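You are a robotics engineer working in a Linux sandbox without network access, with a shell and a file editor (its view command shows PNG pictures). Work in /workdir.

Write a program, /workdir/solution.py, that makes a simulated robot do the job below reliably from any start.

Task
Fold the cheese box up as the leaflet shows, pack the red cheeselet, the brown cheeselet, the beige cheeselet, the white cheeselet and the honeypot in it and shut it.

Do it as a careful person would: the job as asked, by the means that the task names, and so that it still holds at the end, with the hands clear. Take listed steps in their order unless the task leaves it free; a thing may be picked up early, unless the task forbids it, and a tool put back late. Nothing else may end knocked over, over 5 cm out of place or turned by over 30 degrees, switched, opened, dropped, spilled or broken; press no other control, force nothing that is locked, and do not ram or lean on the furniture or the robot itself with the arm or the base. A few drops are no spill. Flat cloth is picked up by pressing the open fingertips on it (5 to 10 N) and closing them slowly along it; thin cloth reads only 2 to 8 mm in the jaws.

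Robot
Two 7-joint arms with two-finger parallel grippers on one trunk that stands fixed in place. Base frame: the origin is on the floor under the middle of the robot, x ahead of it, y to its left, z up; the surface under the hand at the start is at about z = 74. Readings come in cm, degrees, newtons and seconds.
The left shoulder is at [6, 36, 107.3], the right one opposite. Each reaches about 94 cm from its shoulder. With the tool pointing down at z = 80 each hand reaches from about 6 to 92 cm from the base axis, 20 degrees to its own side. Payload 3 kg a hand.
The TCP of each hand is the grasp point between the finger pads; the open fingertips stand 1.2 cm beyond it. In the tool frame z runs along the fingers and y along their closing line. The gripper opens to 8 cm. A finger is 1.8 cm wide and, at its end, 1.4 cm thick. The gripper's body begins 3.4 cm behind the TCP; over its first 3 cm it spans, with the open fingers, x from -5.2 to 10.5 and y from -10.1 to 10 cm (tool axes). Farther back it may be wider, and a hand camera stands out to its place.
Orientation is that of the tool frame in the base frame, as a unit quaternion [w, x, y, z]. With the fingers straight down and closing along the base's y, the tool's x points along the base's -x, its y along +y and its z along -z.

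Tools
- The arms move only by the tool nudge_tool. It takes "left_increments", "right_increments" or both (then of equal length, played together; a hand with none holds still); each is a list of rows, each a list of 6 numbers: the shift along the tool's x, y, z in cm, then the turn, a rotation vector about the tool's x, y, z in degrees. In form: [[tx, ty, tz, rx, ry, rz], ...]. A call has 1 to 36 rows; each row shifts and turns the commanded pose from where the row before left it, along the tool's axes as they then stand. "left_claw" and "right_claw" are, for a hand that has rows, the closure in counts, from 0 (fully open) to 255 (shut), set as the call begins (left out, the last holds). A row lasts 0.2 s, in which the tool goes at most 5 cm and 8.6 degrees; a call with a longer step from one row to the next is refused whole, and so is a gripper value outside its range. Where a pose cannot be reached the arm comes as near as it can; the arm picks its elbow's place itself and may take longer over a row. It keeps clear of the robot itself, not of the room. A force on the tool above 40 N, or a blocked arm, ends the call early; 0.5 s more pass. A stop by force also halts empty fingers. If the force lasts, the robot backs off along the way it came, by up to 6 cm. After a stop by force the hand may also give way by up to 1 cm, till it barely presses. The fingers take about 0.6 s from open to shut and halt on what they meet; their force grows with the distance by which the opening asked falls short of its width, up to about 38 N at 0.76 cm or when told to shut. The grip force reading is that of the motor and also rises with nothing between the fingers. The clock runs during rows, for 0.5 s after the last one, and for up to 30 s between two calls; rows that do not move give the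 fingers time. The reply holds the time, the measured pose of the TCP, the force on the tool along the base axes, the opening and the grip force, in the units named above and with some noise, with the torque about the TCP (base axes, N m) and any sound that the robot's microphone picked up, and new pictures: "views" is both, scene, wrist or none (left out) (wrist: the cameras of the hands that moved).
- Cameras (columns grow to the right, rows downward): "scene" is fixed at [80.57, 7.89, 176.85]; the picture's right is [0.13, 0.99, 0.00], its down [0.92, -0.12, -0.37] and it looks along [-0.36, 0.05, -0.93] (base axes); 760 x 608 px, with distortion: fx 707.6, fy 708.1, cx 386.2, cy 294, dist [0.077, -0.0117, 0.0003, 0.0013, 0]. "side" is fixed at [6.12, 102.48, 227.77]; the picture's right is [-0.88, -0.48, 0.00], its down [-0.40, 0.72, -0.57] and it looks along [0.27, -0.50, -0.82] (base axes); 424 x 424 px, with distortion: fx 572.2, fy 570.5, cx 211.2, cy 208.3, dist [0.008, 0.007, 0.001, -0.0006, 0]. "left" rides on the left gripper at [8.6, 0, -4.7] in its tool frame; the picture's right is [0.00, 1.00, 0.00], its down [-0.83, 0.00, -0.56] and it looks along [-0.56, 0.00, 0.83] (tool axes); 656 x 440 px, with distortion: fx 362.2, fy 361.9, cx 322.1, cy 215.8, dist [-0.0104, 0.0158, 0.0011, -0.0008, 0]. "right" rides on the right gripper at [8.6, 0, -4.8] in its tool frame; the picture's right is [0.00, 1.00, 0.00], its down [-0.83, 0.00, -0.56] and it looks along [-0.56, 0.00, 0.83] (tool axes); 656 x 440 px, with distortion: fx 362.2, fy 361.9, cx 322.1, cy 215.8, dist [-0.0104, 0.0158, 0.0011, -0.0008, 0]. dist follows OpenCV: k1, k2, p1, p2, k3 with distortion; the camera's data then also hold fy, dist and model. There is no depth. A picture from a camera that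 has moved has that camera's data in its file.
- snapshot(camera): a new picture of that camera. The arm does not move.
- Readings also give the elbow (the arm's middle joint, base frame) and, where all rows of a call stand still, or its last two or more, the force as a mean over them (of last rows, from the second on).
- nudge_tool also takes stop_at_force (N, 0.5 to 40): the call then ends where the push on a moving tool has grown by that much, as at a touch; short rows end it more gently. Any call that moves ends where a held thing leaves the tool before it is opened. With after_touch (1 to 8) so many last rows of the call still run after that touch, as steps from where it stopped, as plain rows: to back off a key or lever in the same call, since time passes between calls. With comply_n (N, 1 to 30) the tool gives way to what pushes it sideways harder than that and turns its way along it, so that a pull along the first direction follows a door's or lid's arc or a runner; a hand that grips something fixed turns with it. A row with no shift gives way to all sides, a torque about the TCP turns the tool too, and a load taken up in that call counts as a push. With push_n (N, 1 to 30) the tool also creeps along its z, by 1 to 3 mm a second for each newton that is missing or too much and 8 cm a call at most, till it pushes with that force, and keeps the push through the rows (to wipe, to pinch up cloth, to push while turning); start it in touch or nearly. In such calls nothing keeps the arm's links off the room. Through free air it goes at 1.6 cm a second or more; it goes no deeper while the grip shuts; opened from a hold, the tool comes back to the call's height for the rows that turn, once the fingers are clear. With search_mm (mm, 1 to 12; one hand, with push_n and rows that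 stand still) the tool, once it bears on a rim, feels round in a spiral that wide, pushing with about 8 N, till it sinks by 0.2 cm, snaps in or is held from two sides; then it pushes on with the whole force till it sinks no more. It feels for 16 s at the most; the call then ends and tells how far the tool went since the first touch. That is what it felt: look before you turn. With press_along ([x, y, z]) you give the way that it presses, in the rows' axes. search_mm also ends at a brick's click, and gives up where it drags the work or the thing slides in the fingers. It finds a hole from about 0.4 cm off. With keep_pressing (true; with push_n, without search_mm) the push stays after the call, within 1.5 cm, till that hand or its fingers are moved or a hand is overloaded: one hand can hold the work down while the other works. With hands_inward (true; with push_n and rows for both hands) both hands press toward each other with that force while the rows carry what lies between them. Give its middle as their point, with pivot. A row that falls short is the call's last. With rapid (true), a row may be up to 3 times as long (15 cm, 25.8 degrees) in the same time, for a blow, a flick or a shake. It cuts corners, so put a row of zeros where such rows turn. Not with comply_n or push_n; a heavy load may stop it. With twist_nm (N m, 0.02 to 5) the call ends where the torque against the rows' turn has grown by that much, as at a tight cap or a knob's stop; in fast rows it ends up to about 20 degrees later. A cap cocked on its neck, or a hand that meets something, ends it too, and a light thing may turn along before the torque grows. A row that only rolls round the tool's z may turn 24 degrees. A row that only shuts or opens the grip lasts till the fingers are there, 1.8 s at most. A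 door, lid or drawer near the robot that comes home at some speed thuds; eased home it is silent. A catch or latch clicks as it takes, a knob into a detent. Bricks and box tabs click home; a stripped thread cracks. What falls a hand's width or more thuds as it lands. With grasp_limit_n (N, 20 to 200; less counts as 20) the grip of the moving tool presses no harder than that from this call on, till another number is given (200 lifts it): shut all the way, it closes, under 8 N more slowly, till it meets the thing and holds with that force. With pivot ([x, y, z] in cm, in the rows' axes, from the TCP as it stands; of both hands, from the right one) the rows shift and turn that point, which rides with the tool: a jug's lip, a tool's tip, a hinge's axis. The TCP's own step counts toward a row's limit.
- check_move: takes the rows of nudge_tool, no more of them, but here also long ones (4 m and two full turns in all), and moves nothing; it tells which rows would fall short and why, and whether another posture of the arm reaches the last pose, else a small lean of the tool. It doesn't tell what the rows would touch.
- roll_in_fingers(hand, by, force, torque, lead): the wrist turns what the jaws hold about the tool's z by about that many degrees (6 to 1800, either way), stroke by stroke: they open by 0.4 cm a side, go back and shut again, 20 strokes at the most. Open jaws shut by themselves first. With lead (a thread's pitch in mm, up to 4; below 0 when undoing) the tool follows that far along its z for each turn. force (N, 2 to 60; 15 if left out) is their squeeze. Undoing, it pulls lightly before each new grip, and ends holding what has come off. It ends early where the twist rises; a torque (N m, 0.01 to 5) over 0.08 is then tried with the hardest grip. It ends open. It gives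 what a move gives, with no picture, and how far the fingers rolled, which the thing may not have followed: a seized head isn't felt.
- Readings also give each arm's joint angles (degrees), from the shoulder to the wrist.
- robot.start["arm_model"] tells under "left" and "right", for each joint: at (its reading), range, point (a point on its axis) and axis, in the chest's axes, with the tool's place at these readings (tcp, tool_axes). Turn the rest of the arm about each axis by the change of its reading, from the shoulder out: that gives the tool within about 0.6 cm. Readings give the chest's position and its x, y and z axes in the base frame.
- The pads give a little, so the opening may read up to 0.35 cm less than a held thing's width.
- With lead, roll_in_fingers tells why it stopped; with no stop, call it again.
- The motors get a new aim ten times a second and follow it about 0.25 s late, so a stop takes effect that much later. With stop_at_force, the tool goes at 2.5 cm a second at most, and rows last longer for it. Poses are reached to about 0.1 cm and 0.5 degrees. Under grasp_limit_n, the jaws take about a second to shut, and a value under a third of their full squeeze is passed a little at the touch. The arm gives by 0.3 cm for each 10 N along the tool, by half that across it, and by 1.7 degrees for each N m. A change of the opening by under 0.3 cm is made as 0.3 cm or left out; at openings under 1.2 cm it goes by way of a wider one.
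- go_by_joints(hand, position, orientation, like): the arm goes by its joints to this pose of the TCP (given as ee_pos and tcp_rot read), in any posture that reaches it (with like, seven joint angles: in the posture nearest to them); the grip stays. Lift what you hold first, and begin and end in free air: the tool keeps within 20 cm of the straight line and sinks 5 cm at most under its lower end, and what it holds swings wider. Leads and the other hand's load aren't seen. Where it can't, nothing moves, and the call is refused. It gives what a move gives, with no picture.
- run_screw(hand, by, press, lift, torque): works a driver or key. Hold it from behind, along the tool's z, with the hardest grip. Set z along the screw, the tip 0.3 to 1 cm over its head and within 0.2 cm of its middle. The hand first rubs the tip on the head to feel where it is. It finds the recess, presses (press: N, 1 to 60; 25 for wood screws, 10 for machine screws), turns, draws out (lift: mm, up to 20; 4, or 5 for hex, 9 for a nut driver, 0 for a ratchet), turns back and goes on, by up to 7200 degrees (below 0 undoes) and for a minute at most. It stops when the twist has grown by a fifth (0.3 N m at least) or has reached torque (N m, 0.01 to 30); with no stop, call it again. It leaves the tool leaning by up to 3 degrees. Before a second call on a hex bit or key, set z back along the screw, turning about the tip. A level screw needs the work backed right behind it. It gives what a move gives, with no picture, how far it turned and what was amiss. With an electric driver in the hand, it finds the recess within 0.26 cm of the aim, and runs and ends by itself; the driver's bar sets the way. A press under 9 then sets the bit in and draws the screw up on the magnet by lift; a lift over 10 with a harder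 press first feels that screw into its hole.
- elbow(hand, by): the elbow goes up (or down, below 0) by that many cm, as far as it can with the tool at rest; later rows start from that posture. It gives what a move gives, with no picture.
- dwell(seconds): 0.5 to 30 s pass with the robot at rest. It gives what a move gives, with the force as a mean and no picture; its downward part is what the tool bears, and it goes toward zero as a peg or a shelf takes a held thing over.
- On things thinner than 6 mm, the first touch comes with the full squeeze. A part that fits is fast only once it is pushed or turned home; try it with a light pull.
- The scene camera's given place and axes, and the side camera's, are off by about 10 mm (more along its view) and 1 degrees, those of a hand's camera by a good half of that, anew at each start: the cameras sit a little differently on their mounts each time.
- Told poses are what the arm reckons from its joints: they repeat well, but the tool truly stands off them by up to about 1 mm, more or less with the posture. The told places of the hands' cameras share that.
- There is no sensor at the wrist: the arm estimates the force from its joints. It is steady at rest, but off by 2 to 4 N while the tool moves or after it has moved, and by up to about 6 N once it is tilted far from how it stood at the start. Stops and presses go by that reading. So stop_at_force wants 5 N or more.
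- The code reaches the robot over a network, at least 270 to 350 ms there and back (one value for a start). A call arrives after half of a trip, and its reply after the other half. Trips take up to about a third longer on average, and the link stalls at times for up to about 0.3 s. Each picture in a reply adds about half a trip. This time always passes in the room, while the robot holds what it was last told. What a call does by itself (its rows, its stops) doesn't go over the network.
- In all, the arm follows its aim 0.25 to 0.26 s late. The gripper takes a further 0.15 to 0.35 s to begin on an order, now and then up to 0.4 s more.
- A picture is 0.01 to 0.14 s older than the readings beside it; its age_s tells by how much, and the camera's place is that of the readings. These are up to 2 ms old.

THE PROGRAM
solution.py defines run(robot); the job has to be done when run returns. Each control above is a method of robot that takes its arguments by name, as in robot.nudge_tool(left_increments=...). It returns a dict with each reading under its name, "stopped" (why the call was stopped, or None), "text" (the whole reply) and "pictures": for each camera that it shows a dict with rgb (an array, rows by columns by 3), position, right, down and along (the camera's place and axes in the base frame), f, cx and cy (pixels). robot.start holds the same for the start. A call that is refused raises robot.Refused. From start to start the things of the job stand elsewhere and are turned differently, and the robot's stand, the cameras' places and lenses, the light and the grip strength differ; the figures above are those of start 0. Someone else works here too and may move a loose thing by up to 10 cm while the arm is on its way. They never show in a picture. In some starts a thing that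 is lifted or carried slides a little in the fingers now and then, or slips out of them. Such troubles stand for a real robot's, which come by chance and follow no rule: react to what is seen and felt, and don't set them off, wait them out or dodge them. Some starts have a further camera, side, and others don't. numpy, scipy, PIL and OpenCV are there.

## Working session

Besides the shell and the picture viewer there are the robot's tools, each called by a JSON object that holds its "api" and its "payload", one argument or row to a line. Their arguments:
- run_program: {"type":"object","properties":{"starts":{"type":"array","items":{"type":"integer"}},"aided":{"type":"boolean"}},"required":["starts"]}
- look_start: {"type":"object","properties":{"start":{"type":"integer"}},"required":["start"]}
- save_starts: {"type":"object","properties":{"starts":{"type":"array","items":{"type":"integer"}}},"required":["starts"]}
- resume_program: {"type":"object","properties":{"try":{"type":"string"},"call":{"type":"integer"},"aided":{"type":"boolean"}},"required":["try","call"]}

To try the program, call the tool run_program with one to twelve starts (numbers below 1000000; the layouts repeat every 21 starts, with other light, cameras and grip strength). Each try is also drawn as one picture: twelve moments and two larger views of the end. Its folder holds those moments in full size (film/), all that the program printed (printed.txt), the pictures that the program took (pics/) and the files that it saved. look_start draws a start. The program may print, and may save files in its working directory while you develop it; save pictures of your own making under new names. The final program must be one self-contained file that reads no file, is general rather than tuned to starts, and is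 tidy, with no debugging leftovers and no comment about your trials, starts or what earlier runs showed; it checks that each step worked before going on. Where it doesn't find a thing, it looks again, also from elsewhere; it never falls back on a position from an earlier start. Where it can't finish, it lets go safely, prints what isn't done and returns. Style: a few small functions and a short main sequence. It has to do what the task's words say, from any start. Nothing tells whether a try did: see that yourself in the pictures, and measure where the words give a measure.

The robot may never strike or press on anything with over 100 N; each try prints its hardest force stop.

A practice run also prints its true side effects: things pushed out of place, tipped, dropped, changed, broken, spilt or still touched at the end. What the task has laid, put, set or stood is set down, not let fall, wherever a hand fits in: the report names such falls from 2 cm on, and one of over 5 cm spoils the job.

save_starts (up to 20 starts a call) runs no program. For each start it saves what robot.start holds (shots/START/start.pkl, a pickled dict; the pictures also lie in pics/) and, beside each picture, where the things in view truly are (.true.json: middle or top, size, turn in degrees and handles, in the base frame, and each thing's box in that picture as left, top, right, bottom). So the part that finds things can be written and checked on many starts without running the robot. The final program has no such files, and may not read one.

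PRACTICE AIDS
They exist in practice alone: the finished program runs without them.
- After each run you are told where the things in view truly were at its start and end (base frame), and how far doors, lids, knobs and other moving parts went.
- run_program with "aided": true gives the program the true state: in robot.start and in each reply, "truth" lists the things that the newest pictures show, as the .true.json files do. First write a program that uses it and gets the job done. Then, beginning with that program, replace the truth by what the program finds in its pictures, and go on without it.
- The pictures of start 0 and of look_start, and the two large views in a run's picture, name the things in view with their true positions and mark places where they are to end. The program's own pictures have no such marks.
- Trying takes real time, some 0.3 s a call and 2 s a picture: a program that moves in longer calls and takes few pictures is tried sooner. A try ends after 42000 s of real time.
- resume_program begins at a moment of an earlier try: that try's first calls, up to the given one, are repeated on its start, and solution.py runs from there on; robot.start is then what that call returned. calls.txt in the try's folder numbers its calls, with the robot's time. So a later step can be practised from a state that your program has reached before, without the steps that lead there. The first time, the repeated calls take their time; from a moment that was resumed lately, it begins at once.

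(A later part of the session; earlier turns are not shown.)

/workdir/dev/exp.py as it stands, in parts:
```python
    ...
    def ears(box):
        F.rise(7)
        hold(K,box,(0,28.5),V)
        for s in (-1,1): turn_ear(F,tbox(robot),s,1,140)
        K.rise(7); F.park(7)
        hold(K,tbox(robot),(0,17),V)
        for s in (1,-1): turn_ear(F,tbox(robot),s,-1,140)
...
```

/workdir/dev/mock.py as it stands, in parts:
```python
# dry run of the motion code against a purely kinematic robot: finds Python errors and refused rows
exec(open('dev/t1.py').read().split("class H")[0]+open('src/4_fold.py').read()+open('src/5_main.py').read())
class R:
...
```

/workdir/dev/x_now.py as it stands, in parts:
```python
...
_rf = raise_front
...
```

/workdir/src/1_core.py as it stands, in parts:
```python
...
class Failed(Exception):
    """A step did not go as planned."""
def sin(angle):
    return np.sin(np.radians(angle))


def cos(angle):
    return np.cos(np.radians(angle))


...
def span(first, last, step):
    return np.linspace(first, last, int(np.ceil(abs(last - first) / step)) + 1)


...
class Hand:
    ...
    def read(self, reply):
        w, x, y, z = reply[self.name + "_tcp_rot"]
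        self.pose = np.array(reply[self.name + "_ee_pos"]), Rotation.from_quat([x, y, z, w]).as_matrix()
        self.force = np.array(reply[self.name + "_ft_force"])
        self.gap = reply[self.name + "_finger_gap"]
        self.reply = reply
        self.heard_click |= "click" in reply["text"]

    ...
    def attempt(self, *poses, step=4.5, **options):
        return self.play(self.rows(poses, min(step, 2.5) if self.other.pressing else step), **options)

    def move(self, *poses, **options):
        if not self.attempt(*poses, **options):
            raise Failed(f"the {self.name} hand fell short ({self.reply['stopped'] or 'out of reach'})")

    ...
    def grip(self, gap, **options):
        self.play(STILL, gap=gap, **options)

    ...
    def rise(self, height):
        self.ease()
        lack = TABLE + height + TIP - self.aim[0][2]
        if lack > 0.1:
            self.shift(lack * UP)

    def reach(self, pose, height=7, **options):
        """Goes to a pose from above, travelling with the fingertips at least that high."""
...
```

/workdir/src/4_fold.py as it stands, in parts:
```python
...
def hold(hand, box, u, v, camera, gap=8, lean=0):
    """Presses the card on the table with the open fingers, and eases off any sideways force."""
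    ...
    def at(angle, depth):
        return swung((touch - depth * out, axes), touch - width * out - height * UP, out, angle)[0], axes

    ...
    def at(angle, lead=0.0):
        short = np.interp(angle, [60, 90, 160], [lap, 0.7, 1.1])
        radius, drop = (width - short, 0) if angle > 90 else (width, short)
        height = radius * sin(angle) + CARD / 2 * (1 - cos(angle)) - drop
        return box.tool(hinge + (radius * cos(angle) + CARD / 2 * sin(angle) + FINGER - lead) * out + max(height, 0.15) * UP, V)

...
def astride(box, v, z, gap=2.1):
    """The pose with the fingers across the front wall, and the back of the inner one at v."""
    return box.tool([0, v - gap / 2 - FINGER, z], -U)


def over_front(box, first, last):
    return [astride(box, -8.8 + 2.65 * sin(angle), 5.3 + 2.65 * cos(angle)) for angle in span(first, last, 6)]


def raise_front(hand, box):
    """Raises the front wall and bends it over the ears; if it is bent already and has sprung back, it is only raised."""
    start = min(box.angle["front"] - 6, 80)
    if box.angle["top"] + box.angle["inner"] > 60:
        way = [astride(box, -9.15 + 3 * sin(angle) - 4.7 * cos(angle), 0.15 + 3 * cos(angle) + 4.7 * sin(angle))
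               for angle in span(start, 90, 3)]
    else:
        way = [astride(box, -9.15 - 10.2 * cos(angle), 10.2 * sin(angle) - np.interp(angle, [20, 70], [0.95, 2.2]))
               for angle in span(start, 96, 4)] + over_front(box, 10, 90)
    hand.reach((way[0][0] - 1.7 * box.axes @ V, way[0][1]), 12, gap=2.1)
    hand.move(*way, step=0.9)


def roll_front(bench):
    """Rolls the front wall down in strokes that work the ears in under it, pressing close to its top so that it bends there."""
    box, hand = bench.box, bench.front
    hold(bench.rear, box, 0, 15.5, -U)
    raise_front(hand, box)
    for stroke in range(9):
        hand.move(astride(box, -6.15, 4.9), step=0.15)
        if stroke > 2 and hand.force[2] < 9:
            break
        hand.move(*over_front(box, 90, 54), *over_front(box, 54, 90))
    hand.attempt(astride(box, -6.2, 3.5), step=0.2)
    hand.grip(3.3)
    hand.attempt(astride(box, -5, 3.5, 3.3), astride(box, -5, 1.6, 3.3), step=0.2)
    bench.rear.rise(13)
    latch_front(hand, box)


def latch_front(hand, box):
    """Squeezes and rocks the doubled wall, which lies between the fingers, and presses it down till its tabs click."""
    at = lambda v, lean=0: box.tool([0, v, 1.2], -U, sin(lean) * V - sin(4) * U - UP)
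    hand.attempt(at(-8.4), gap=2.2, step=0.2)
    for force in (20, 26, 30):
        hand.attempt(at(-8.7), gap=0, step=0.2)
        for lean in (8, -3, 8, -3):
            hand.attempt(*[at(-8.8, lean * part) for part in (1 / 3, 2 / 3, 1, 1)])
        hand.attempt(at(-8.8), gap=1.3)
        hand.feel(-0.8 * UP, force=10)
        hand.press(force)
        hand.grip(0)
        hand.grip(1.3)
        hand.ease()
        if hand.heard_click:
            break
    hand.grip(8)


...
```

```bash
cd /workdir && dev/z 094 70 150
```

```text
#465 t1164 L 28 [-0. -8.6 5.25] F [-0.4 -3.7 8.2] g2.11/0 
T raised [-8.6 5.25] F [-4. 8.] g2.11 box [-0. -0.] FR=89 TO=70 IN=25 e--=130 e+-=128 
#469 t1167 L 1 [-0.01 -8.57 5.24] F [-0.7 -3.7 7.8] g2.11/0 
#470 t1171 L 14 [0.04 -8.4 5.67] F [-1. 0.6 7.6] g2.16/1 
#471 t1172 L 3 [0.04 -8.33 5.35] F [-1.2 2.7 8.3] g2.19/1 
#472 t1176 L 14 [0.01 -8.42 5.72] F [-2.5 -0.9 8.8] g2.16/1 
#473 t1177 L 3 [0.01 -8.32 5.37] F [-0.8 0. 10.7] g2.19/1 
#474 t1181 L 14 [0.04 -8.39 5.66] F [0.8 1.2 6.3] g2.16/1 
#475 t1182 L 3 [0.06 -8.35 5.43] F [-0.5 2.5 9.1] g2.19/1 
#476 t1186 L 14 [0.04 -8.43 5.71] F [1.4 -0.5 8.4] g2.16/1 
#477 t1188 L 3 [0.03 -8.37 5.44] F [1. 1.9 9.7] g2.19/1 
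#478 t1191 L 14 [0.02 -8.54 5.54] F [1.3 -1.7 5.9] g2.16/1 
#479 t1193 L 3 [0.02 -8.5 5.4] F [-0.6 -3.6 10.] g2.16/1 
#480 t1196 L 14 [0.01 -8.54 5.63] F [-0.8 -2.2 6.] g2.16/0 
#481 t1198 L 3 [0.01 -8.53 5.41] F [-0.3 -2.6 10.1] g2.16/0 
#482 t1202 L 14 [0.02 -8.52 5.57] F [-0.3 -1.9 3.9] g2.16/0 
#483 t1203 L 3 [0.01 -8.51 5.41] F [-2.8 -1.4 9.7] g2.16/1 
#484 t1207 L 14 [0. -8.56 5.63] F [-0.3 -2.1 4.2] g2.16/0 
#485 t1208 L 3 [0.02 -8.46 5.44] F [-1.5 -3.4 9.3] g2.16/0 
#486 t1212 L 14 [0.02 -8.57 5.63] F [-0.1 -2.3 5.6] g2.16/0 
#487 t1215 L 10 [0.02 -8.42 4.85] F [-4.6 -6. 28.] g2.19/2 
#488 t1218 L 1 [0.02 -8.54 5.05] F [1.3 -0.5 3.2] g3.27/0 
#489 t1219 L 13 [0.05 -8.32 4.65] F [0.1 -2.7 3.5] g3.27/1 STOP stopped in row 3 (left hand): the force on the tool passed its limit at 40 N (the read
#490 t1220 R 2 [0.02 15.58 1.74] F [1.6 -0.5 -1.4] g7.97/0 
#491 t1222 R 3 [-0.02 15.62 12.94] F [0.8 -1.1 -2.3] g7.97/0 
T down [-8.32 4.65] F [-3. 3.] g3.27 box [-0. -0.] FR=35 TO=92 IN=31 s-=91 s+=91 e--=87 e+-=87 
#493 t1225 L 18 [0.18 -8.32 4.78] F [-0.4 -1.9 7.] g2.19/0 STOP stopped in row 10 (left hand): the force on the tool passed its limit at 45 N (the rea
#494 t1229 L 19 [-0.04 -8.56 1.82] F [0.8 -0.3 3.2] g0.00/27 STOP stopped in row 16 (left hand): the held thing left the tool; the commanded pose is n
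#495 t1231 L 4 [0.06 -8.8 1.29] F [-0.9 -1.1 2.2] g0.00/27 
#496 t1233 L 5 [0. -8.84 1.26] F [0.2 -1.2 3.] g0.00/27 
#497 t1234 L 4 [0.01 -8.79 1.27] F [-0.3 0.9 2.9] g0.00/28 
#498 t1236 L 5 [0. -8.88 1.21] F [0.6 -1.8 3.] g0.00/27 
#499 t1238 L 1 [-0.02 -8.81 1.25] F [-0.6 -0.4 2.2] g1.30/0 
#500 t1240 L 6 [-0. -8.83 0.63] F [-0.1 -2.4 9.] g1.32/1 
#501 t1241 L 4 [-0. -8.81 0.58] F [-3.5 -4.2 19.7] g1.35/2 
#502 t1243 L 1 [0.12 -8.83 0.56] F [-2. -5.1 18.6] g0.00/27 
#503 t1245 L 1 [0.12 -8.77 0.73] F [-1.1 0.8 3.3] g1.30/0 
#504 t1246 L 2 [-0.03 -8.88 1.32] F [0.5 -0.6 1.1] g1.30/0 
#505 t1248 L 2 [-0.02 -8.68 1.25] F [1.2 0.2 0.7] g0.00/27 
#506 t1250 L 4 [0.02 -8.72 1.23] F [-0.2 -1.3 0.3] g0.00/28 
#507 t1252 L 5 [0. -8.78 1.21] F [0.5 -1.8 1.4] g0.00/27 
#508 t1253 L 4 [-0.06 -8.72 1.25] F [-1.5 -2.2 1.7] g0.00/27 
#509 t1255 L 5 [0.02 -8.76 1.23] F [1.3 -0.6 1.6] g0.00/27 
#510 t1257 L 1 [0.01 -8.75 1.26] F [1.8 -0.9 2.] g1.30/0 
#511 t1259 L 6 [0.08 -8.78 0.64] F [-1. -2.8 5.4] g1.32/1 
#512 t1260 L 4 [0.06 -8.72 0.54] F [-5.2 -6.2 26.2] g1.38/3 
#513 t1262 L 1 [0.17 -8.76 0.54] F [-2.7 -7.5 25.3] g0.00/28 
#514 t1264 L 1 [0.19 -8.71 0.67] F [-0.2 -1.7 3.1] g1.30/0 
#515 t1266 L 2 [0.02 -8.8 0.96] F [0.7 -1.8 1.4] g1.30/0 
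#516 t1267 L 2 [-0.05 -8.66 1.2] F [-0.5 -1.7 0.2] g0.00/27 
#517 t1269 L 4 [-0.03 -8.82 1.23] F [1.6 -1.4 1.1] g0.00/27 
#518 t1270 L 5 [-0.06 -8.77 1.24] F [0.3 -1.3 1.] g0.00/27 
#519 t1272 L 4 [0.01 -8.79 1.27] F [0.1 -0.7 1.2] g0.00/26 
#520 t1274 L 5 [-0.04 -8.78 1.22] F [-0.3 -2.4 1.4] g0.00/27 
#521 t1276 L 1 [-0.1 -8.81 1.24] F [0.7 -0.2 1.2] g1.30/0 
#522 t1278 L 6 [-0.03 -8.79 0.66] F [-0.4 -3.9 8.4] g1.32/1 
#523 t1279 L 4 [-0.02 -8.75 0.56] F [-3.5 -8.1 29.5] g1.38/3 
#524 t1281 L 1 [0.12 -8.8 0.57] F [-2.4 -8.6 28.8] g0.00/27 
#525 t1283 L 1 [0.13 -8.73 0.71] F [-0.7 0.4 4.3] g1.27/0 
#526 t1284 L 2 [-0.17 -8.84 0.85] F [-0.8 0.5 2.7] g1.30/0 
#527 t1286 L 1 [-0.08 -8.78 0.89] F [-1. 1.2 3.5] g7.99/0 
T open [-8.78 0.89] F [1. 3.] g7.99 box [-0.3 -3.2] FR=2 TO=92 IN=91 s-=77 s+=78 e--=75 e+-=76 
#529 t1288 L 2 [-0.12 -8.82 7.03] F [0.2 0. -0.1] g7.99/0 
#530 t1290 L 4 [-0.06 -8.79 23.98] F [1.9 0. 1.1] g7.99/0 
#531 t1293 L 12 [0.37 -39.26 30.05] F [0.3 -0.5 1.4] g7.99/0 
#532 t1295 R 3 [-0.04 15.6 23.96] F [1.2 0.7 -1.] g7.97/0 
#533 t1298 R 10 [-7.17 26.27 29.95] F [2.1 1.2 -0.7] g7.97/0 
look #535 t1298 [55.6 -3. 185.9] FR~9 TO=92(+7) IN=91(-4) s-~78 e--~78 s+~79 e+-~78 whi[-3.7 4.1] hon[-0.5 12.3]
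PRINT Stopped: could not roll the front wall over till it clicks. Not done: fold the tray, fold the lid, pack the box, shut the box.
END call 535
```

```bash
cd /workdir && for d in runs/090*; do echo $d; grep -E "^#" $d/log.txt | awk '/tip \[ *-?0\.[0-9]* +-[89]\.[0-9]* +[0-4]\.[0-9]*\]/' | sed -E 's/  +/ /g; s/\[ /[/g; s/ \]/]/g; s/ q \[[^]]*\]//; s/ oF \[[^]]*\]//; s/ err \[[^]]*\]//; s/ r[0-9.]+ F/ F/; s/ tip//' | head -6 | cut -c1-120; done
```

```text
runs/090_start43
#416 t1048 L 11 [0. -8.38 3.91] F [-0.5 2.9 9.7] g2.47/1 
#417 t1050 L 1 [-0.05 -8.15 4.43] F [1.3 0.1 1.7] g3.28/0 
#418 t1055 L 16 [0.02 -8.31 0.79] F [-1.7 3.2 3.4] g3.32/1 
#423 t1062 L 2 [0.09 -8.98 0.58] F [-3.1 3.4 7.1] g2.54/28 
#424 t1063 L 4 [0.12 -9.11 0.74] F [-2.7 0.5 7.1] g2.52/27 
#426 t1067 L 4 [0.08 -9.21 0.79] F [-5.1 -0.5 10.6] g2.02/28 
runs/090_start44
#401 t1014 L 11 [0.05 -8.34 3.93] F [-2.5 0.8 8.4] g2.38/0 
#402 t1017 L 1 [0.05 -8.14 4.47] F [-1.9 1.4 1.] g3.30/0 
#403 t1021 L 16 [-0.09 -8.23 0.82] F [-2.6 4.1 4.4] g3.33/1 
#407 t1026 L 3 [0. -8.7 0.65] F [-6.6 0.8 10.5] g2.64/24 
#408 t1028 L 2 [0.05 -8.84 0.64] F [-5.5 3.1 11.1] g2.62/36 
#409 t1030 L 4 [0.09 -9.03 0.74] F [-5. 2.3 10.3] g2.58/35 
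runs/090_start48
#387 t1014 L 11 [-0.04 -8.4 3.84] F [-1.4 1.2 10.1] g2.46/1 
#388 t1016 L 1 [-0.04 -8.24 4.29] F [-1.3 -1.3 2.7] g3.28/0 
#393 t1025 L 3 [-0. -8.22 1.58] F [-0.3 1.8 6.7] g2.34/10 
#394 t1026 L 2 [0.02 -8.35 1.58] F [-2.7 2.9 9.5] g2.15/26 
#395 t1028 L 4 [0.01 -8.82 1.56] F [-1. -0.3 7.7] g1.48/24 
#396 t1031 L 5 [0.02 -8.79 1.41] F [-1.9 0.6 4.6] g0.94/32 
runs/090_start49
#381 t938 L 11 [-0.01 -8.37 3.75] F [2.2 -0.9 7.2] g2.44/1 
#382 t940 L 1 [-0.06 -8.34 3.86] F [2. 0. 4.9] g3.29/0 
#387 t948 L 3 [0.03 -8.13 1.54] F [-0.2 0.4 7.2] g2.29/3 
#388 t950 L 2 [0.07 -8.47 1.54] F [-1.3 0.9 5.5] g2.11/19 
#389 t952 L 4 [0.07 -8.76 1.53] F [2.1 -3.3 6.8] g1.59/24 
#390 t954 L 5 [0.11 -8.66 1.52] F [0.6 -3.6 6.2] g1.48/24 
runs/090_start50
#68 t169 L 1 [-0.32 -8.11 0.21] F [0.1 0.3 -0.4] g0.00/22 
#370 t938 L 11 [-0.01 -8.39 3.63] F [1. 1.2 5.6] g2.40/1 
#371 t940 L 1 [-0.04 -8.35 3.83] F [1.1 1. 2.3] g3.29/0 
#377 t951 L 2 [0.03 -8.51 1.41] F [1.5 1.6 4.4] g1.99/22 
#378 t953 L 4 [0.03 -8.74 1.39] F [0.2 1.9 3.3] g1.54/23 
#379 t955 L 5 [0.04 -8.73 1.37] F [0.8 -1.6 3.6] g1.32/16 
runs/090_start51
#455 t1156 L 11 [-0.04 -8.46 3.88] F [0.3 0.2 10.7] g2.41/0 
#456 t1159 L 1 [-0.04 -8.25 4.21] F [0.9 -1.9 1.8] g3.27/0 
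#461 t1167 L 3 [-0.03 -8.28 1.54] F [-2.1 0.4 6.8] g2.38/8 
#462 t1169 L 2 [0.01 -8.49 1.53] F [-0.6 2.1 6.1] g2.14/29 
#463 t1171 L 4 [-0.03 -8.8 1.52] F [-1.6 -0.7 7.2] g1.51/24 
#465 t1175 L 4 [-0.07 -8.83 1.47] F [0.3 -0.7 6.3] g0.92/30 
runs/090_start52
#368 t952 L 21 [-0. -8.05 1.48] F [-0.4 -0.2 4.1] g3.27/1 
#373 t958 L 2 [0.15 -8.77 1.31] F [-3.9 -4.6 14.8] g1.27/22 
#374 t960 L 4 [0.08 -8.91 1.26] F [2.5 -0.8 7.4] g0.92/33 
#375 t961 L 5 [0.09 -8.86 1.23] F [0.1 -1.6 9.1] g0.95/34 
#376 t963 L 4 [0.06 -8.95 1.28] F [-0.6 -2.2 11.6] g0.92/34 
#377 t965 L 5 [0.09 -8.85 1.21] F [0.5 -1.3 8.] g0.95/34 
runs/090_start53
#348 t895 L 11 [0.05 -8.43 3.97] F [-0.9 2.4 12.5] g2.42/1 
#355 t908 L 2 [0.05 -8.96 0.69] F [-1. 2.7 7.6] g2.48/39 
#356 t910 L 4 [0.06 -9.16 0.77] F [-0.3 2.9 8.9] g2.44/38 
#359 t917 L 5 [0.15 -9.34 0.85] F [0.6 -4.5 16.3] g0.94/43 
#360 t919 L 1 [0.12 -9.21 0.73] F [0.2 -2. 14.] g1.33/0 ['heard: click, click']
#361 t921 L 6 [0.07 -9.16 0.64] F [-2. -1. 2.9] g1.33/0 STOP stopped in row 5 (left hand): the force on the tool changed
runs/090_start55
#389 t987 R 11 [0.06 -8.43 4.03] F [-0.5 1.4 13.9] g2.38/1 
#390 t990 R 1 [0.11 -8.23 4.34] F [1. -0.7 6.3] g3.28/0 
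#395 t998 R 3 [0.03 -8.25 1.66] F [1.9 3.1 10.4] g2.34/5 
#396 t999 R 2 [0.05 -8.54 1.65] F [2.5 2. 9.8] g2.03/29 
#397 t1001 R 4 [0.05 -8.83 1.69] F [1. 0.2 11.3] g1.33/32 
#398 t1004 R 5 [0.12 -8.8 1.53] F [3.5 -0.3 7.3] g0.94/33 
runs/090_start56
#385 t1007 L 11 [0. -8.46 3.73] F [1. 3.4 6.8] g2.49/1 
#386 t1010 L 1 [-0.03 -8.37 3.91] F [0.3 0.6 3.9] g3.33/0 
#387 t1013 L 13 [-0.1 -8.06 1.68] F [0.7 1. 4.9] g3.36/0 
#391 t1018 L 3 [-0.01 -8.37 1.31] F [-2.1 1.3 4.] g2.17/3 
#392 t1020 L 2 [-0.07 -8.68 1.18] F [-1.2 0.3 -0.1] g0.93/29 
#393 t1022 L 4 [-0.07 -8.78 1.24] F [0.1 0.5 1.4] g0.93/28 
runs/090_start60
#377 t956 L 11 [-0.08 -8.45 3.68] F [0.3 1.4 7.8] g2.38/1 
#378 t958 L 1 [-0.08 -8.42 3.87] F [1. 0.2 2.9] g3.34/0 
#383 t967 L 3 [-0.08 -8.36 1.31] F [2. 1. 2.8] g2.22/2 STOP stopped in row 3 (left hand): the held thing left the tool; 
#384 t969 L 2 [0. -8.69 1.32] F [-1.6 -1.2 4.7] g0.92/43 
#385 t970 L 4 [-0.02 -8.78 1.35] F [-1.3 0.9 3.1] g0.92/43 
#386 t972 L 5 [0.02 -8.85 1.32] F [-0.5 0.7 1.6] g0.92/43 
runs/090_start61
#386 t996 R 11 [-0.03 -8.4 3.81] F [-1.2 0.9 7.5] g2.44/0 
#387 t999 R 1 [-0.03 -8.29 4.08] F [-2.2 -0.8 1.8] g3.26/0 
#393 t1008 R 2 [-0. -8.43 1.63] F [-2.7 2.8 9.9] g1.85/33 
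#394 t1010 R 4 [-0.03 -8.74 1.61] F [-2.1 1. 9.1] g1.29/35 
#395 t1013 R 5 [0.01 -8.79 1.48] F [-0.7 -0.5 6.] g0.93/40 
#396 t1014 R 4 [0.02 -8.8 1.51] F [-2.7 -0.8 6.2] g0.93/40 
```

```bash
cd /workdir && dev/z 094 150 150 | head -82
```

```text
#383 t980 L 4 [-0.01 -8.06 23.98] F [0.8 -0.7 1.4] g7.97/0 
#384 t983 L 12 [0.58 -28.78 30.04] F [0.2 0.2 -0.4] g7.97/0 
#385 t984 R 3 [-0.1 15.49 24.05] F [0.5 0.8 -2.4] g7.97/0 
#386 t987 R 10 [-6.7 36.73 30.13] F [0.6 -0.7 -2.2] g7.97/0 
look #388 t987 [54.6 4.8 186.3] FR=51 TO=57(-57) IN=24(+63) s-~86 e--=82(+7) s+~86 e+-=82(+8) 
> roll_front
#389 t1004 R 11 [0.14 15.58 6.92] F [1.1 0.4 -1.1] g7.97/0 
#390 t1006 R 2 [-0. 15.51 1.52] F [0.9 -0.3 0.3] g7.97/0 
#391 t1010 R 14 [-0.01 15.56 0.28] F [0.8 1. 1.2] g7.97/0 TOUCH12
#392 t1011 R 4 [-0. 15.55 0.26] F [-4. 3.8 15.9] g7.97/0 
#393 t1013 R 4 [-0. 15.55 0.26] F [-0.6 2. 12.9] g7.97/0 
#394 t1015 R 4 [0. 15.55 0.26] F [1.1 -0.7 13.9] g7.97/0 
#395 t1018 L 12 [-0.02 -14.41 12.05] F [-0.1 -1.2 -0.5] g2.08/0 
#396 t1019 L 3 [0.05 -14.23 5.63] F [-0.2 0.7 0.6] g2.08/0 
#397 t1024 L 17 [0.09 -8.75 5.37] F [-2.7 -12.2 17.7] g1.92/0 
T raised [-8.75 5.37] F [-12. 18.] g1.92 box [-0.1 0.1] FR=91 TO=67 IN=23 e--=107 e+-=106 
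#401 t1026 L 1 [0.09 -8.76 5.34] F [-1.9 -10.7 15.5] g1.94/0 
#402 t1030 L 14 [0.06 -8.39 5.52] F [-0. 0.4 5.9] g2.11/1 
#403 t1031 L 3 [0.08 -8.37 5.24] F [-1.7 -0.1 10.4] g2.11/1 
#404 t1035 L 14 [0.04 -8.36 5.52] F [0.1 0.5 5.7] g2.11/1 
#405 t1037 L 3 [0.04 -8.32 5.19] F [-1. 1.3 6.7] g2.11/2 
#406 t1040 L 14 [0.06 -8.36 5.52] F [-0.8 0.1 6.7] g2.11/0 
#407 t1042 L 3 [0.08 -8.3 5.19] F [-0.1 2.7 7.1] g2.13/2 
#408 t1044 L 8 [0.17 -8.28 5.11] F [0.3 1. 4.4] g2.08/1 STOP stopped in row 8 (left hand): the force on the tool passed its limit at 42 N (the reading
#409 t1046 L 1 [0.18 -8.28 5.16] F [0.3 -0.2 1.7] g3.27/0 
#410 t1049 L 19 [0.24 -8.16 5.15] F [1.3 -0.3 2.3] g3.29/0 STOP stopped in row 10 (left hand): the force on the tool passed its limit at 45 N (the rea
#411 t1050 R 2 [-0.01 15.62 1.73] F [1.5 1.1 -2.3] g7.97/0 
#412 t1052 R 3 [-0.05 15.57 13.06] F [2.3 -0.2 -1.5] g7.97/0 
T down [-8.16 5.15] F [-0. 2.] g3.29 box [0.1 0.1] FR=68 TO=81 IN=32 s-=90 s+=90 e--=88 e+-=88 
#414 t1055 L 20 [0.38 -8.28 5.13] F [-1.5 -2.1 5.2] g2.19/0 STOP stopped in row 9 (left hand): the force on the tool passed its limit at 46 N (the rea
#415 t1058 L 20 [0.58 -8.36 5.2] F [0.9 -2.9 6.8] g0.97/0 STOP stopped in row 9 (left hand): the force on the tool passed its limit at 46 N (the readi
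#416 t1059 L 4 [0.65 -8.27 5.11] F [-0.4 -2.5 7.9] g0.00/0 STOP stopped in row 2 (left hand): the force on the tool passed its limit at 40 N (the read
#417 t1060 L 4 [0.67 -8.24 5.09] F [-1.3 -2.4 5.3] g0.00/0 STOP stopped in row 2 (left hand): the force on the tool passed its limit at 40 N (the read
#418 t1061 L 4 [0.76 -8.22 5.15] F [-1.2 -3. 7.9] g0.00/0 STOP stopped in row 2 (left hand): the force on the tool passed its limit at 55 N (the readi
#419 t1062 L 4 [0.79 -8.21 5.11] F [-1.8 -2.9 7.8] g0.00/0 STOP stopped in row 2 (left hand): the force on the tool passed its limit at 40 N (the read
#420 t1063 L 1 [0.79 -8.23 5.14] F [-1.4 -1.4 6.] g1.30/0 STOP stopped in row 1 (left hand): the force on the tool passed its limit at 41 N (the readi
#421 t1065 L 6 [0.79 -8.18 5.07] F [0.2 -1.4 6.] g0.00/0 TOUCH5
#422 t1067 L 4 [0.78 -8.14 4.96] F [-2.3 -2.2 19.5] g0.00/0 
#423 t1068 L 1 [0.78 -8.14 4.95] F [-1.9 -2. 19.5] g0.00/0 
#424 t1071 L 1 [0.82 -8.2 5.03] F [1.2 -1.2 4.7] g1.30/0 
#425 t1072 L 2 [0.75 -8.24 5.85] F [0.7 -1. 1.4] g1.30/0 
#426 t1077 L 24 [0.72 -8.67 4.02] F [1.2 -0.9 2.2] g1.00/0 STOP stopped in row 19 (left hand): the force on the tool passed its limit at 43 N (the rea
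#427 t1078 L 4 [0.01 -8.8 1.19] F [-0.3 -0.6 3.3] g0.00/0 
#428 t1080 L 5 [0.07 -8.8 1.23] F [0.7 -0.8 1.8] g0.00/0 
#429 t1082 L 4 [-0. -8.86 1.23] F [-1.1 0.7 3.] g0.00/0 
#430 t1084 L 5 [0.02 -8.84 1.21] F [0.8 -2.1 1.9] g0.00/0 
#431 t1085 L 1 [0.01 -8.81 1.2] F [-0.5 -1.5 2.5] g1.30/0 
#432 t1088 L 6 [0.04 -8.69 0.74] F [-0.3 1.3 9.6] g1.30/0 
#433 t1089 L 4 [0.12 -8.31 0.5] F [-1.7 3.3 24.9] g1.30/0 
#434 t1090 L 1 [0.11 -8.32 0.49] F [-2.8 3.6 26.3] g0.00/27 
#435 t1093 L 1 [0.13 -8.28 0.6] F [-1.1 -1.3 3.3] g1.30/0 
#436 t1094 L 2 [-0.06 -8.78 0.96] F [-0.2 -1.6 3.1] g1.30/0 
#437 t1096 L 2 [-0.01 -8.69 1.18] F [-0. -0.6 1.6] g0.00/27 
#438 t1097 L 4 [0.1 -8.81 1.27] F [0.4 -3. 1.6] g0.00/27 
#439 t1099 L 5 [0.06 -8.84 1.2] F [-0.9 -1.6 2.2] g0.00/28 
#440 t1101 L 4 [0.08 -8.78 1.24] F [0.4 -2.7 1.7] g0.00/28 
#441 t1103 L 5 [0.03 -8.78 1.25] F [1.5 -0.4 2.5] g0.00/27 
#442 t1104 L 1 [0.05 -8.82 1.28] F [0.5 -1.2 3.3] g1.30/0 
#443 t1106 L 6 [0.11 -8.7 0.8] F [-1.7 -1.8 9.5] g1.30/0 
#444 t1108 L 4 [0.17 -8.49 0.63] F [-3.9 -2.3 28.5] g1.24/0 
#445 t1110 L 1 [0.2 -8.49 0.61] F [-3.3 -0.9 28.6] g0.00/24 
#446 t1112 L 1 [0.23 -8.46 0.73] F [1.2 -1.7 4.1] g1.30/0 ["left hand out of reach, approached as far as the arm can: row 1 (row 1: the arm can't take
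#447 t1113 L 2 [-0.02 -8.76 0.89] F [0.9 -1.6 3.7] g1.30/0 
#448 t1115 L 1 [-0.04 -8.75 0.98] F [-1.1 -2.6 3.2] g7.97/0 
T open [-8.75 0.98] F [-3. 3.] g7.97 box [0.3 11.] FR=6 TO=70 IN=28 s-=83 s+=84 e--=73 e+-=74 
#450 t1117 L 2 [-0.03 -8.7 7.03] F [1.7 -0.5 1.1] g7.99/0 
#451 t1119 L 4 [-0.07 -8.65 23.99] F [-1.1 -0.8 2.4] g7.99/0 
#452 t1122 L 12 [0.5 -28.18 30.1] F [-0. -0.7 1.1] g7.99/0 
#453 t1124 R 3 [-0.08 15.53 24.06] F [1. -0.9 -0.7] g7.97/0 
#454 t1127 R 10 [-6.78 37.13 29.91] F [1.5 -0.4 -0.6] g7.97/0 
look #456 t1127 [56.1 -6.1 186.4] FR~20 TO~-4 IN=24(+63) s-=83 e--~74 s+~85 e+-~77 hon[-0.2 2.9]
> roll_front
#457 t1143 R 10 [0.06 15.55 7.07] F [0.6 0.7 -0.2] g7.97/0 
#458 t1145 R 2 [0.02 15.57 1.61] F [1.1 0.2 -2.3] g7.97/0 
#459 t1148 R 14 [-0.04 15.6 0.28] F [2. 0.8 0.5] g7.97/0 TOUCH11
#460 t1150 R 4 [-0.03 15.6 0.27] F [-2.5 2.1 13.] g7.97/0 
#461 t1151 R 4 [-0.03 15.6 0.27] F [-0.2 1.3 14.6] g7.97/0 
#462 t1153 R 4 [-0.03 15.6 0.27] F [-0.5 1.6 14.8] g7.97/0 
#463 t1156 L 12 [0.07 -17.11 11.96] F [-0.3 -2. 0.5] g2.16/0 
#464 t1158 L 4 [-0.05 -17.04 4.27] F [0.8 -1.4 0.7] g2.16/0 
#465 t1164 L 28 [-0. -8.6 5.25] F [-0.4 -3.7 8.2] g2.11/0 
T raised [-8.6 5.25] F [-4. 8.] g2.11 box [-0. -0.] FR=89 TO=70 IN=25 e--=130 e+-=128 
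```

```bash
cd /workdir && dev/z 093 60 150 | head -60
```

```text
#373 t963 L 14 [-0.05 -8.59 5.4] F [0.4 -1.1 5.8] g2.13/0 
#374 t964 L 3 [-0.04 -8.58 5.14] F [-2.3 -1. 7.6] g2.13/0 
#375 t967 L 8 [0.06 -8.51 3.97] F [0.3 1.2 14.2] g2.16/1 
#376 t969 L 1 [0.07 -8.39 4.35] F [0.9 -1. 4.2] g3.32/0 
#377 t973 L 13 [-0.02 -8.03 1.68] F [-0.3 0.6 5.4] g3.32/1 
#378 t974 R 2 [-0.09 15.64 1.11] F [1.9 -0.1 -1.9] g7.97/0 
#379 t976 R 3 [-0.06 15.6 12.96] F [0.7 0.2 -1.] g7.97/0 
T down [-8.03 1.68] F [1. 5.] g3.32 box [-0.1 -0.5] FR=88 TO=96 IN=50 s-=90 s+=90 e--=90 e+-=90 
#381 t978 L 1 [-0. -8.15 1.55] F [1.4 -0.5 2.2] g7.99/0 
#382 t980 L 2 [-0.03 -8.16 6.9] F [1.2 -0.7 0.6] g7.99/0 
#383 t982 L 4 [-0.06 -8. 23.95] F [0.1 -0.5 2.] g7.99/0 
#384 t985 L 12 [0.63 -28.74 30.02] F [-0.6 -1. 0.8] g7.99/0 
#385 t986 R 3 [-0.11 15.6 24.04] F [0.9 0.3 -1.3] g7.97/0 
#386 t989 R 10 [-6.73 36.75 29.95] F [1.6 -1.1 -0.8] g7.97/0 
look #388 t989 [54.6 4.7 186.1] FR=51 TO=57(-57) IN=27(+62) s-~85 e--=82(+9) s+~86 e+-=82(+8) 
> roll_front
#389 t1007 R 11 [0.14 15.59 7.01] F [0.5 0.9 -0.6] g7.97/0 
#390 t1008 R 2 [0.03 15.51 1.49] F [1.2 1.5 -1.1] g7.97/0 
#391 t1012 R 14 [0.05 15.47 0.29] F [0.6 0.4 1.3] g7.97/0 TOUCH12
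#392 t1014 R 4 [0.05 15.47 0.27] F [-3.2 2.6 12.8] g7.97/0 
#393 t1015 R 4 [0.05 15.47 0.27] F [-1.5 1.9 14.5] g7.97/0 
#394 t1017 R 4 [0.05 15.47 0.27] F [0.8 -1.1 13.5] g7.97/0 
#395 t1020 L 12 [0.06 -12.08 12.09] F [-0.5 -1.9 1.9] g2.08/0 
#396 t1022 L 3 [-0.01 -12.15 6.29] F [-1.1 -2. 2.9] g2.08/0 
#397 t1024 L 18 [0.02 -12.24 4.34] F [-1.1 -2.6 4.5] g2.08/0 TOUCH8
PRINT To roll the front wall over till it clicks: the left hand fell short (stopped in row 8 (left hand): the force on the tool changed by as much as 
#398 t1026 L 1 [0.02 -12.21 4.37] F [-1.4 -1.5 3.6] g3.56/0 
#399 t1028 L 5 [0.01 -13.98 8.9] F [0.7 -1.9 1.6] g3.56/0 
#400 t1030 R 2 [-0.03 15.58 1.19] F [1.3 0.5 -2.5] g7.97/0 
#401 t1032 R 5 [-0.1 15.61 6.1] F [0.9 0.3 -2.3] g7.97/0 
#402 t1033 L 4 [0. -13.9 23.96] F [-0.9 -0.2 1.1] g3.56/0 
#403 t1037 L 12 [0.5 -28.27 29.95] F [-1.1 -1.2 0.2] g7.97/0 
#404 t1038 R 1 [-0.12 15.62 6.9] F [2.2 0. -1.] g7.97/0 
#405 t1040 R 4 [-0.03 15.52 23.93] F [1.1 0.4 -1.1] g7.97/0 
#406 t1042 R 10 [-6.51 37.17 30.] F [1.4 -0.5 -1.5] g7.97/0 
quality 0.79
look #408 t1042 [54.6 4.7 186.1] FR=50(+3) TO=57(-59) IN=27(+61) s-~84 e--=82(-8) s+~85 e+-=82(+7) 
> roll_front
#409 t1060 R 11 [0.22 15.6 7.] F [2.2 -0.5 0.4] g7.97/0 
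#410 t1062 R 2 [0.01 15.49 1.57] F [1.8 0.5 -0.8] g7.97/0 
#411 t1065 R 14 [0.04 15.47 0.29] F [1.2 -0.4 -1.] g7.97/0 TOUCH11
#412 t1066 R 4 [0.05 15.47 0.27] F [-3.5 2.6 13.5] g7.99/0 
#413 t1068 R 4 [0.06 15.47 0.27] F [-0.8 1.2 12.7] g7.99/0 
#414 t1070 R 4 [0.06 15.47 0.26] F [-1.5 1.6 14.9] g7.99/0 
#415 t1073 L 12 [-0.02 -12.06 12.09] F [0.6 -1. 1.5] g2.11/0 
#416 t1074 L 3 [0.02 -12.04 6.32] F [-1.5 -2. 3.4] g2.11/0 
#417 t1078 L 18 [0.09 -10.51 4.98] F [-0.8 -0.9 10.9] g2.16/2 TOUCH15
PRINT To roll the front wall over till it clicks: the left hand fell short (stopped in row 15 (left hand): the force on the tool changed by as much as
#418 t1080 L 1 [0.07 -10.57 5.03] F [-0.9 -2.9 2.3] g3.70/0 
#419 t1082 L 5 [0.12 -12. 9.49] F [-0.3 -0.5 0.8] g3.70/0 
#420 t1084 R 2 [-0.09 15.6 1.13] F [0.2 0.2 -1.7] g7.97/0 
#421 t1086 R 6 [-0.1 15.59 6.09] F [1.4 0.2 -2.4] g7.97/0 
#422 t1087 L 4 [0.08 -11.95 23.82] F [-1.3 0.3 1.7] g3.70/0 
#423 t1091 L 12 [0.52 -28.26 29.77] F [0.4 -1.2 0.6] g7.99/0 
#424 t1092 R 1 [-0.09 15.55 6.94] F [1. 0. -1.] g7.97/0 
#425 t1094 R 4 [0.03 15.65 23.9] F [1.2 -0.8 -1.3] g7.97/0 
#426 t1097 R 10 [-6.28 37.27 29.82] F [1.3 0.5 0.] g7.97/0 
look #428 t1097 [54.7 4.6 185.9] FR=51 TO=57(-60) IN=27(+61) s-~84 e--=82(+9) s+~85 e+-=82(+9) 
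PRINT Stopped: could not roll the front wall over till it clicks. Not done: fold the tray, fold the lid, pack the box, shut the box.
END call 428
```

```bash
cd /workdir && python3 - <<'EOF'
p='src/4_fold.py'
s=open(p).read()
s=s.replace('''    hand.attempt(astride(box, -6.2, 3.5), step=0.2)
    hand.grip(3.3)
    hand.attempt(astride(box, -5, 3.5, 3.3), astride(box, -5, 1.6, 3.3), step=0.2)
    bench.rear.rise(13)
''','''    for v, z, gap in ((-6.2, 3.5, 2.1), (-5, 3.5, 3.3), (-5, 1.6, 3.3)):
        hand.grip(gap)
        if not any(hand.attempt(astride(box, v, z, gap), step=0.2, stop_at_force=22) for _ in range(2)):
            raise Failed("the fingers did not get down across the front wall")
    bench.rear.rise(13)
''')
s=s.replace('''        hand.attempt(at(-8.7), gap=0, step=0.2)
        for lean''','''        hand.attempt(at(-8.7), gap=0, step=0.2)
        if hand.gap < 0.5:
            raise Failed("the front wall is not between the fingers")
        for lean''')
open(p,'w').write(s)
EOF
dev/build aid 086_start52 355 dev/x_now.py
```

```text
(no output)
```

{"api": "resume_program", "payload": {
  "try": "086_start52",
  "call": 355,
  "aided": true
}}

```text
start 52: the program ran to its end; ended at 1139 s after 102 calls; force stops 0; side effects: none; picture: runs/095_start52/film.png
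truly, at the start (base frame, cm): cheese box middle [57.8, 5.2, 74.1], turned 133.0 degrees; red cheeselet middle [69.1, 46.4, 75.2], turned 49.0 degrees; cheese box inside top [57.7, 5.1, 74.3], turned 133.0 degrees; brown cheeselet middle [56.3, 41.8, 75.2], turned -52.0 degrees; beige cheeselet middle [70.2, 31.1, 75.2], turned -110.0 degrees; white cheeselet middle [69.7, -37.7, 75.2], turned -136.0 degrees; honeypot middle [62.2, -25.0, 75.5], turned -13.0 degrees; cheese box left back ear middle [57.0, -10.8, 74.1], turned to 0.0 degrees (shut 90.0, open 0.0); cheese box left lid wing middle [48.0, -17.9, 74.1], turned to 0.0 degrees (shut 90.0, open 0.0); cheese box back wall middle [49.4, -2.7, 74.1], turned to -0.0 degrees (shut 90.0, open 0.0); cheese box lid middle [41.3, -10.4, 74.1], turned to 0.0 degrees (shut 90.0, open 0.0); cheese box left side middle [65.4, -2.8, 74.1], turned to 0.0 degrees (shut 90.0, open 0.0); cheese box lid flap middle [33.6, -17.7, 74.1], turned to 0.0 degrees (shut 90.0, open 0.0); cheese box right front ear middle [58.7, 21.4, 74.1], turned to -0.0 degrees (shut 90.0, open 0.0); cheese box right side middle [50.2, 13.3, 74.1], turned to 0.0 degrees (shut 90.0, open 0.0); cheese box right lid wing middle [34.1, -3.3, 74.1], turned to 0.0 degrees (shut 90.0, open 0.0)
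truly, at the end (base frame, cm): cheese box middle [54.5, 4.7, 74.2], turned -173.0 degrees; red cheeselet middle [69.1, 46.4, 75.2], turned 49.0 degrees; cheese box inside top [54.5, 4.5, 74.3], turned -173.0 degrees; brown cheeselet middle [56.3, 41.8, 75.2], turned -52.0 degrees; beige cheeselet middle [72.1, 37.1, 75.2], turned -111.0 degrees; white cheeselet middle [69.0, -41.0, 75.2], turned -136.0 degrees; honeypot middle [56.9, -41.2, 75.5], turned -15.0 degrees; cheese box inner wall middle [53.4, 15.0, 80.4], turned to 24.6 degrees (shut 90.0, open 0.0); cheese box wall top middle [53.2, 16.7, 78.3], turned to 56.7 degrees (shut 90.0, open 0.0); cheese box lid flap middle [58.3, -28.5, 74.2], turned to 1.4 degrees (shut 90.0, open 0.0); cheese box front wall middle [53.3, 15.3, 76.1], turned to 51.4 degrees (shut 90.0, open 0.0); cheese box right lid wing middle [47.1, -19.4, 74.2], turned to 1.3 degrees (shut 90.0, open 0.0); cheese box left front ear middle [59.5, 14.5, 76.9], turned to 82.5 degrees (shut 90.0, open 0.0); cheese box right front ear middle [47.5, 13.2, 76.9], turned to 82.0 degrees (shut 90.0, open 0.0); cheese box lid middle [57.1, -17.9, 74.1], turned to 0.0 degrees (shut 90.0, open 0.0); cheese box left lid wing middle [67.2, -17.1, 74.2], turned to 1.2 degrees (shut 90.0, open 0.0)
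truly, parts that move: cheese box left back ear turns from 90 (shut) to 0 (open) degrees: 0 at the start, 0 to 47.2 on the way, 47.1 at the end; cheese box left lid wing turns from 90 (shut) to 0 (open) degrees: 0 at the start, 0 to 1.3 on the way, 1.2 at the end; cheese box back wall turns from 90 (shut) to 0 (open) degrees: -0 at the start, -0 to 0.2 on the way, -0 at the end; cheese box lid turns from 90 (shut) to 0 (open) degrees: 0 at the start, -0.2 to 0 on the way, 0 at the end; cheese box left side turns from 90 (shut) to 0 (open) degrees: 0 at the start, 0 to 90 on the way, 83.9 at the end; cheese box lid flap turns from 90 (shut) to 0 (open) degrees: 0 at the start, 0 to 1.4 on the way, 1.4 at the end; cheese box right front ear turns from 90 (shut) to 0 (open) degrees: -0 at the start, -0 to 113.2 on the way, 82 at the end; cheese box right side turns from 90 (shut) to 0 (open) degrees: 0 at the start, 0 to 90 on the way, 83.3 at the end
To roll the front wall over till it clicks: the fingers did not get down across the front wall.
To roll the front wall over till it clicks: the fingers did not get down across the front wall.
Stopped: could not roll the front wall over till it clicks. Not done: fold the tray, fold the lid, pack the box, shut the box.
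```

```bash
cd /workdir && dev/z 095 120 130 | grep -v " R " | head -75
```

```text
> roll_front
#364 t935 L 12 [-0.03 -23.22 11.99] F [-0.5 -1.2 1.4] g2.13/0 
#365 t937 L 5 [0.01 -23.22 1.36] F [1.4 -0.9 -0.3] g2.13/0 
#367 t946 L 38 [0.01 -8.46 5.79] F [-2.7 -1.3 14.1] g2.11/0 
#368 t948 L 3 [0.05 -8.47 5.55] F [-3.3 -2. 20.5] g2.13/0 
#369 t952 L 14 [0.01 -8.59 5.63] F [-0.8 -2.3 9.4] g2.08/0 
#370 t953 L 3 [0.03 -8.55 5.45] F [-0.8 -2.4 14.8] g2.08/0 
#371 t957 L 14 [0.03 -8.56 5.47] F [1.4 -0.9 7.4] g2.13/0 
#372 t958 L 3 [0.01 -8.56 5.23] F [1.1 -0.9 9.5] g2.13/0 
#373 t962 L 14 [0.04 -8.61 5.43] F [2.4 -0.2 6.6] g2.11/0 
#374 t963 L 3 [0.02 -8.56 5.19] F [2.6 -0.4 8.6] g2.13/0 
#375 t964 L 1 [0.02 -8.56 5.17] F [2.4 -0.2 8.3] g2.13/0 
#376 t967 L 8 [0.08 -8.5 3.95] F [1.3 0.8 13.8] g2.16/1 
#377 t969 L 1 [0.09 -8.34 4.34] F [0.2 -0.1 3.9] g3.27/0 
#378 t971 L 3 [-0.03 -8.08 3.56] F [1.5 -0.5 4.5] g3.29/0 
#379 t972 L 1 [-0.04 -8.07 3.56] F [1.2 -0.7 4.2] g3.29/0 
#380 t975 L 10 [0.02 -8.03 1.72] F [-0.6 0. 4.1] g3.32/1 
T down [-8.03 1.72] F [0. 4.] g3.32 box [-0.1 -0.6] FR=90 TO=97 IN=48 s-=90 s+=90 e--=90 e+-=90 
#384 t980 L 1 [0.01 -8.13 1.51] F [-0.1 -2.9 2.2] g7.97/0 
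#385 t981 L 2 [0.04 -8.2 6.89] F [0.3 0.4 0.4] g7.97/0 
#386 t982 L 4 [0.01 -8.07 23.87] F [0.6 -2.9 -0.6] g7.97/0 
#387 t986 L 12 [0.62 -28.74 30.11] F [-0.9 0.7 0.7] g7.97/0 
look #391 t990 [54.6 4.8 186.4] FR=52 TO=57(-57) IN=25(+63) s-~85 e--=82(+9) s+~85 e+-=82 
> roll_front
#398 t1018 L 12 [0.01 -14.29 11.91] F [0.4 -2. 2.] g2.05/0 
#399 t1019 L 3 [0.05 -14.23 5.61] F [-0.7 -0.9 0.4] g2.05/0 
#400 t1023 L 17 [0.09 -8.79 5.39] F [-2.2 -12.6 14.9] g1.92/0 
T raised [-8.79 5.39] F [-13. 15.] g1.92 box [-0.1 0.1] FR=91 TO=65 IN=25 e--=106 e+-=104 
#404 t1026 L 1 [0.12 -8.71 5.39] F [-0. -10.5 11.8] g1.94/0 
#405 t1030 L 14 [0.07 -8.45 5.53] F [-1.6 0.1 5.8] g2.08/1 
#406 t1031 L 3 [0.05 -8.41 5.25] F [-1.5 0.3 7.8] g2.11/1 
#407 t1035 L 14 [0.04 -8.44 5.59] F [-2.2 -0.5 6.4] g2.08/1 
#408 t1036 L 3 [0.04 -8.37 5.25] F [-0.7 1.2 6.8] g2.11/1 
#409 t1040 L 14 [0.08 -8.41 5.67] F [-0.3 -1. 5.7] g2.08/1 
#410 t1041 L 3 [0.07 -8.38 5.31] F [0.6 2.9 8.1] g2.13/3 
#411 t1042 L 1 [0.07 -8.39 5.29] F [0.5 3.3 7.4] g2.13/2 
#412 t1044 L 8 [0.13 -8.39 5.2] F [0.4 2.3 4.1] g2.08/1 TOUCH7
#413 t1047 L 9 [0.12 -8.4 5.18] F [0.6 1.2 3.8] g2.08/1 TOUCH7
PRINT To roll the front wall over till it clicks: the fingers did not get down across the front wall.
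#414 t1048 L 1 [0.1 -8.44 5.23] F [0.3 -1. 0.1] g3.56/0 
#415 t1050 L 5 [0.02 -8.61 10.06] F [1.6 -0.9 1.5] g3.56/0 
#418 t1055 L 4 [0.03 -8.39 23.81] F [-0.5 -2.4 0.3] g3.56/0 
#419 t1058 L 12 [0.53 -28.28 30.06] F [0.8 0.6 0.5] g7.99/0 
look #424 t1064 [54.6 4.8 186.4] FR=51(+3) TO=57(-58) IN=25(+62) s-~85 e--=82(+9) s+~85 e+-=82 
> roll_front
#431 t1091 L 12 [0.13 -14.22 11.97] F [0.7 -1.5 1.] g2.11/0 
#432 t1093 L 3 [-0.12 -14.18 5.57] F [-0.1 -0.4 1.] g2.11/0 
#433 t1097 L 17 [0.03 -8.87 5.37] F [-2.6 -12.5 16.9] g1.94/0 
T raised [-8.87 5.37] F [-12. 17.] g1.94 box [-0.1 0.1] FR=91 TO=68 IN=22 e--=111 e+-=110 
#437 t1100 L 1 [0.05 -8.82 5.34] F [-0.4 -10.7 14.2] g1.97/0 
#438 t1103 L 14 [-0.07 -8.45 5.53] F [1.6 2. 5.3] g2.13/1 
#439 t1105 L 3 [-0.08 -8.45 5.24] F [-2. 2. 9.5] g2.13/0 
#440 t1108 L 14 [-0.05 -8.39 5.51] F [1.3 1.1 7.1] g2.13/1 
#441 t1110 L 3 [-0.03 -8.39 5.21] F [-0.8 3.4 8.6] g2.16/2 
#442 t1114 L 14 [-0.04 -8.44 5.57] F [2.1 -0.9 8.1] g2.13/1 
#443 t1115 L 3 [-0.05 -8.41 5.18] F [-1. 1.6 7.2] g2.16/2 
#444 t1116 L 1 [-0.04 -8.41 5.17] F [-1.5 1.6 7.6] g2.16/2 
#445 t1118 L 8 [0.01 -8.43 5.19] F [-1.7 1.5 5.4] g2.13/1 TOUCH6
#446 t1120 L 9 [-0. -8.41 5.19] F [1. 1.9 4.9] g2.13/1 TOUCH7
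PRINT To roll the front wall over till it clicks: the fingers did not get down across the front wall.
#447 t1122 L 1 [-0.03 -8.42 5.24] F [-0.7 -0.4 1.7] g3.59/0 
#448 t1124 L 5 [-0.06 -8.6 10.04] F [0.5 -1.4 0.1] g3.62/0 
#451 t1129 L 4 [-0.06 -8.37 23.83] F [0.1 -1.5 1.2] g3.62/0 
#452 t1132 L 12 [0.56 -28.23 30.08] F [1. -0.8 0.8] g7.99/0 
look #457 t1138 [54.6 4.8 186.3] FR=51 TO=57(-59) IN=25(+62) s-~84 e--=82(+9) s+~85 e+-=82 
PRINT Stopped: could not roll the front wall over till it clicks. Not done: fold the tray, fold the lid, pack the box, shut the bo
END call 457
```

```bash
cd /workdir && python3 - <<'EOF'
p='src/4_fold.py'
s=open(p).read()
a=s.index('def raise_front'); b=s.index('def latch_front')
s=s[:a]+'''def raise_front(hand, box, way):
    hand.reach((way[0][0] - 1.7 * box.axes @ V, way[0][1]), 12, gap=2.1)
    hand.move(*way, step=0.9)


def bend_front(hand, box, start):
    """Raises the front wall and bends it over, close to its top, in strokes that work the ears in under it."""
    raise_front(hand, box, [astride(box, -9.15 - 10.2 * cos(angle), 10.2 * sin(angle) - np.interp(angle, [20, 70], [0.95, 2.2]))
                            for angle in span(start, 96, 4)] + over_front(box, 10, 90))
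    for stroke in range(9):
        hand.move(astride(box, -6.15, 4.9), step=0.15)
        if stroke > 2 and hand.force[2] < 9:
            break
        hand.move(*over_front(box, 90, 54), *over_front(box, 54, 90))


def roll_front(bench):
    """Rolls the front wall over the ears. If it is bent already and has sprung back, it is only raised again first."""
    box, hand = bench.box, bench.front
    start = min(box.angle["front"] - 6, 80)
    hold(bench.rear, box, 0, 15.5, -U)
    if box.angle["top"] + box.angle["inner"] < 60:
        bend_front(hand, box, start)
    else:
        raise_front(hand, box, [astride(box, -9.15 + 3 * sin(angle) - 4.7 * cos(angle), 0.15 + 3 * cos(angle) + 4.7 * sin(angle))
                                for angle in span(start, 90, 3)])
    for v, z, gap in ((-6.2, 3.5, 2.1), (-5, 3.5, 3.3), (-5, 1.6, 3.3)):
        hand.grip(gap)
        if not any(hand.attempt(astride(box, v, z, gap), step=0.2, stop_at_force=22) for _ in range(2)):
            raise Failed("the fingers did not get down across the front wall")
    bench.rear.rise(13)
    latch_front(hand, box)


'''+s[b:]
open(p,'w').write(s)
p='dev/x_now.py'
s=open(p).read()
s=s.replace('def raise_front(hand, box):\n    _rf(hand, box)','def raise_front(hand, box, way):\n    _rf(hand, box, way)')
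open(p,'w').write(s)
EOF
dev/build aid 086_start52 355 dev/x_now.py
```

```text
(no output)
```

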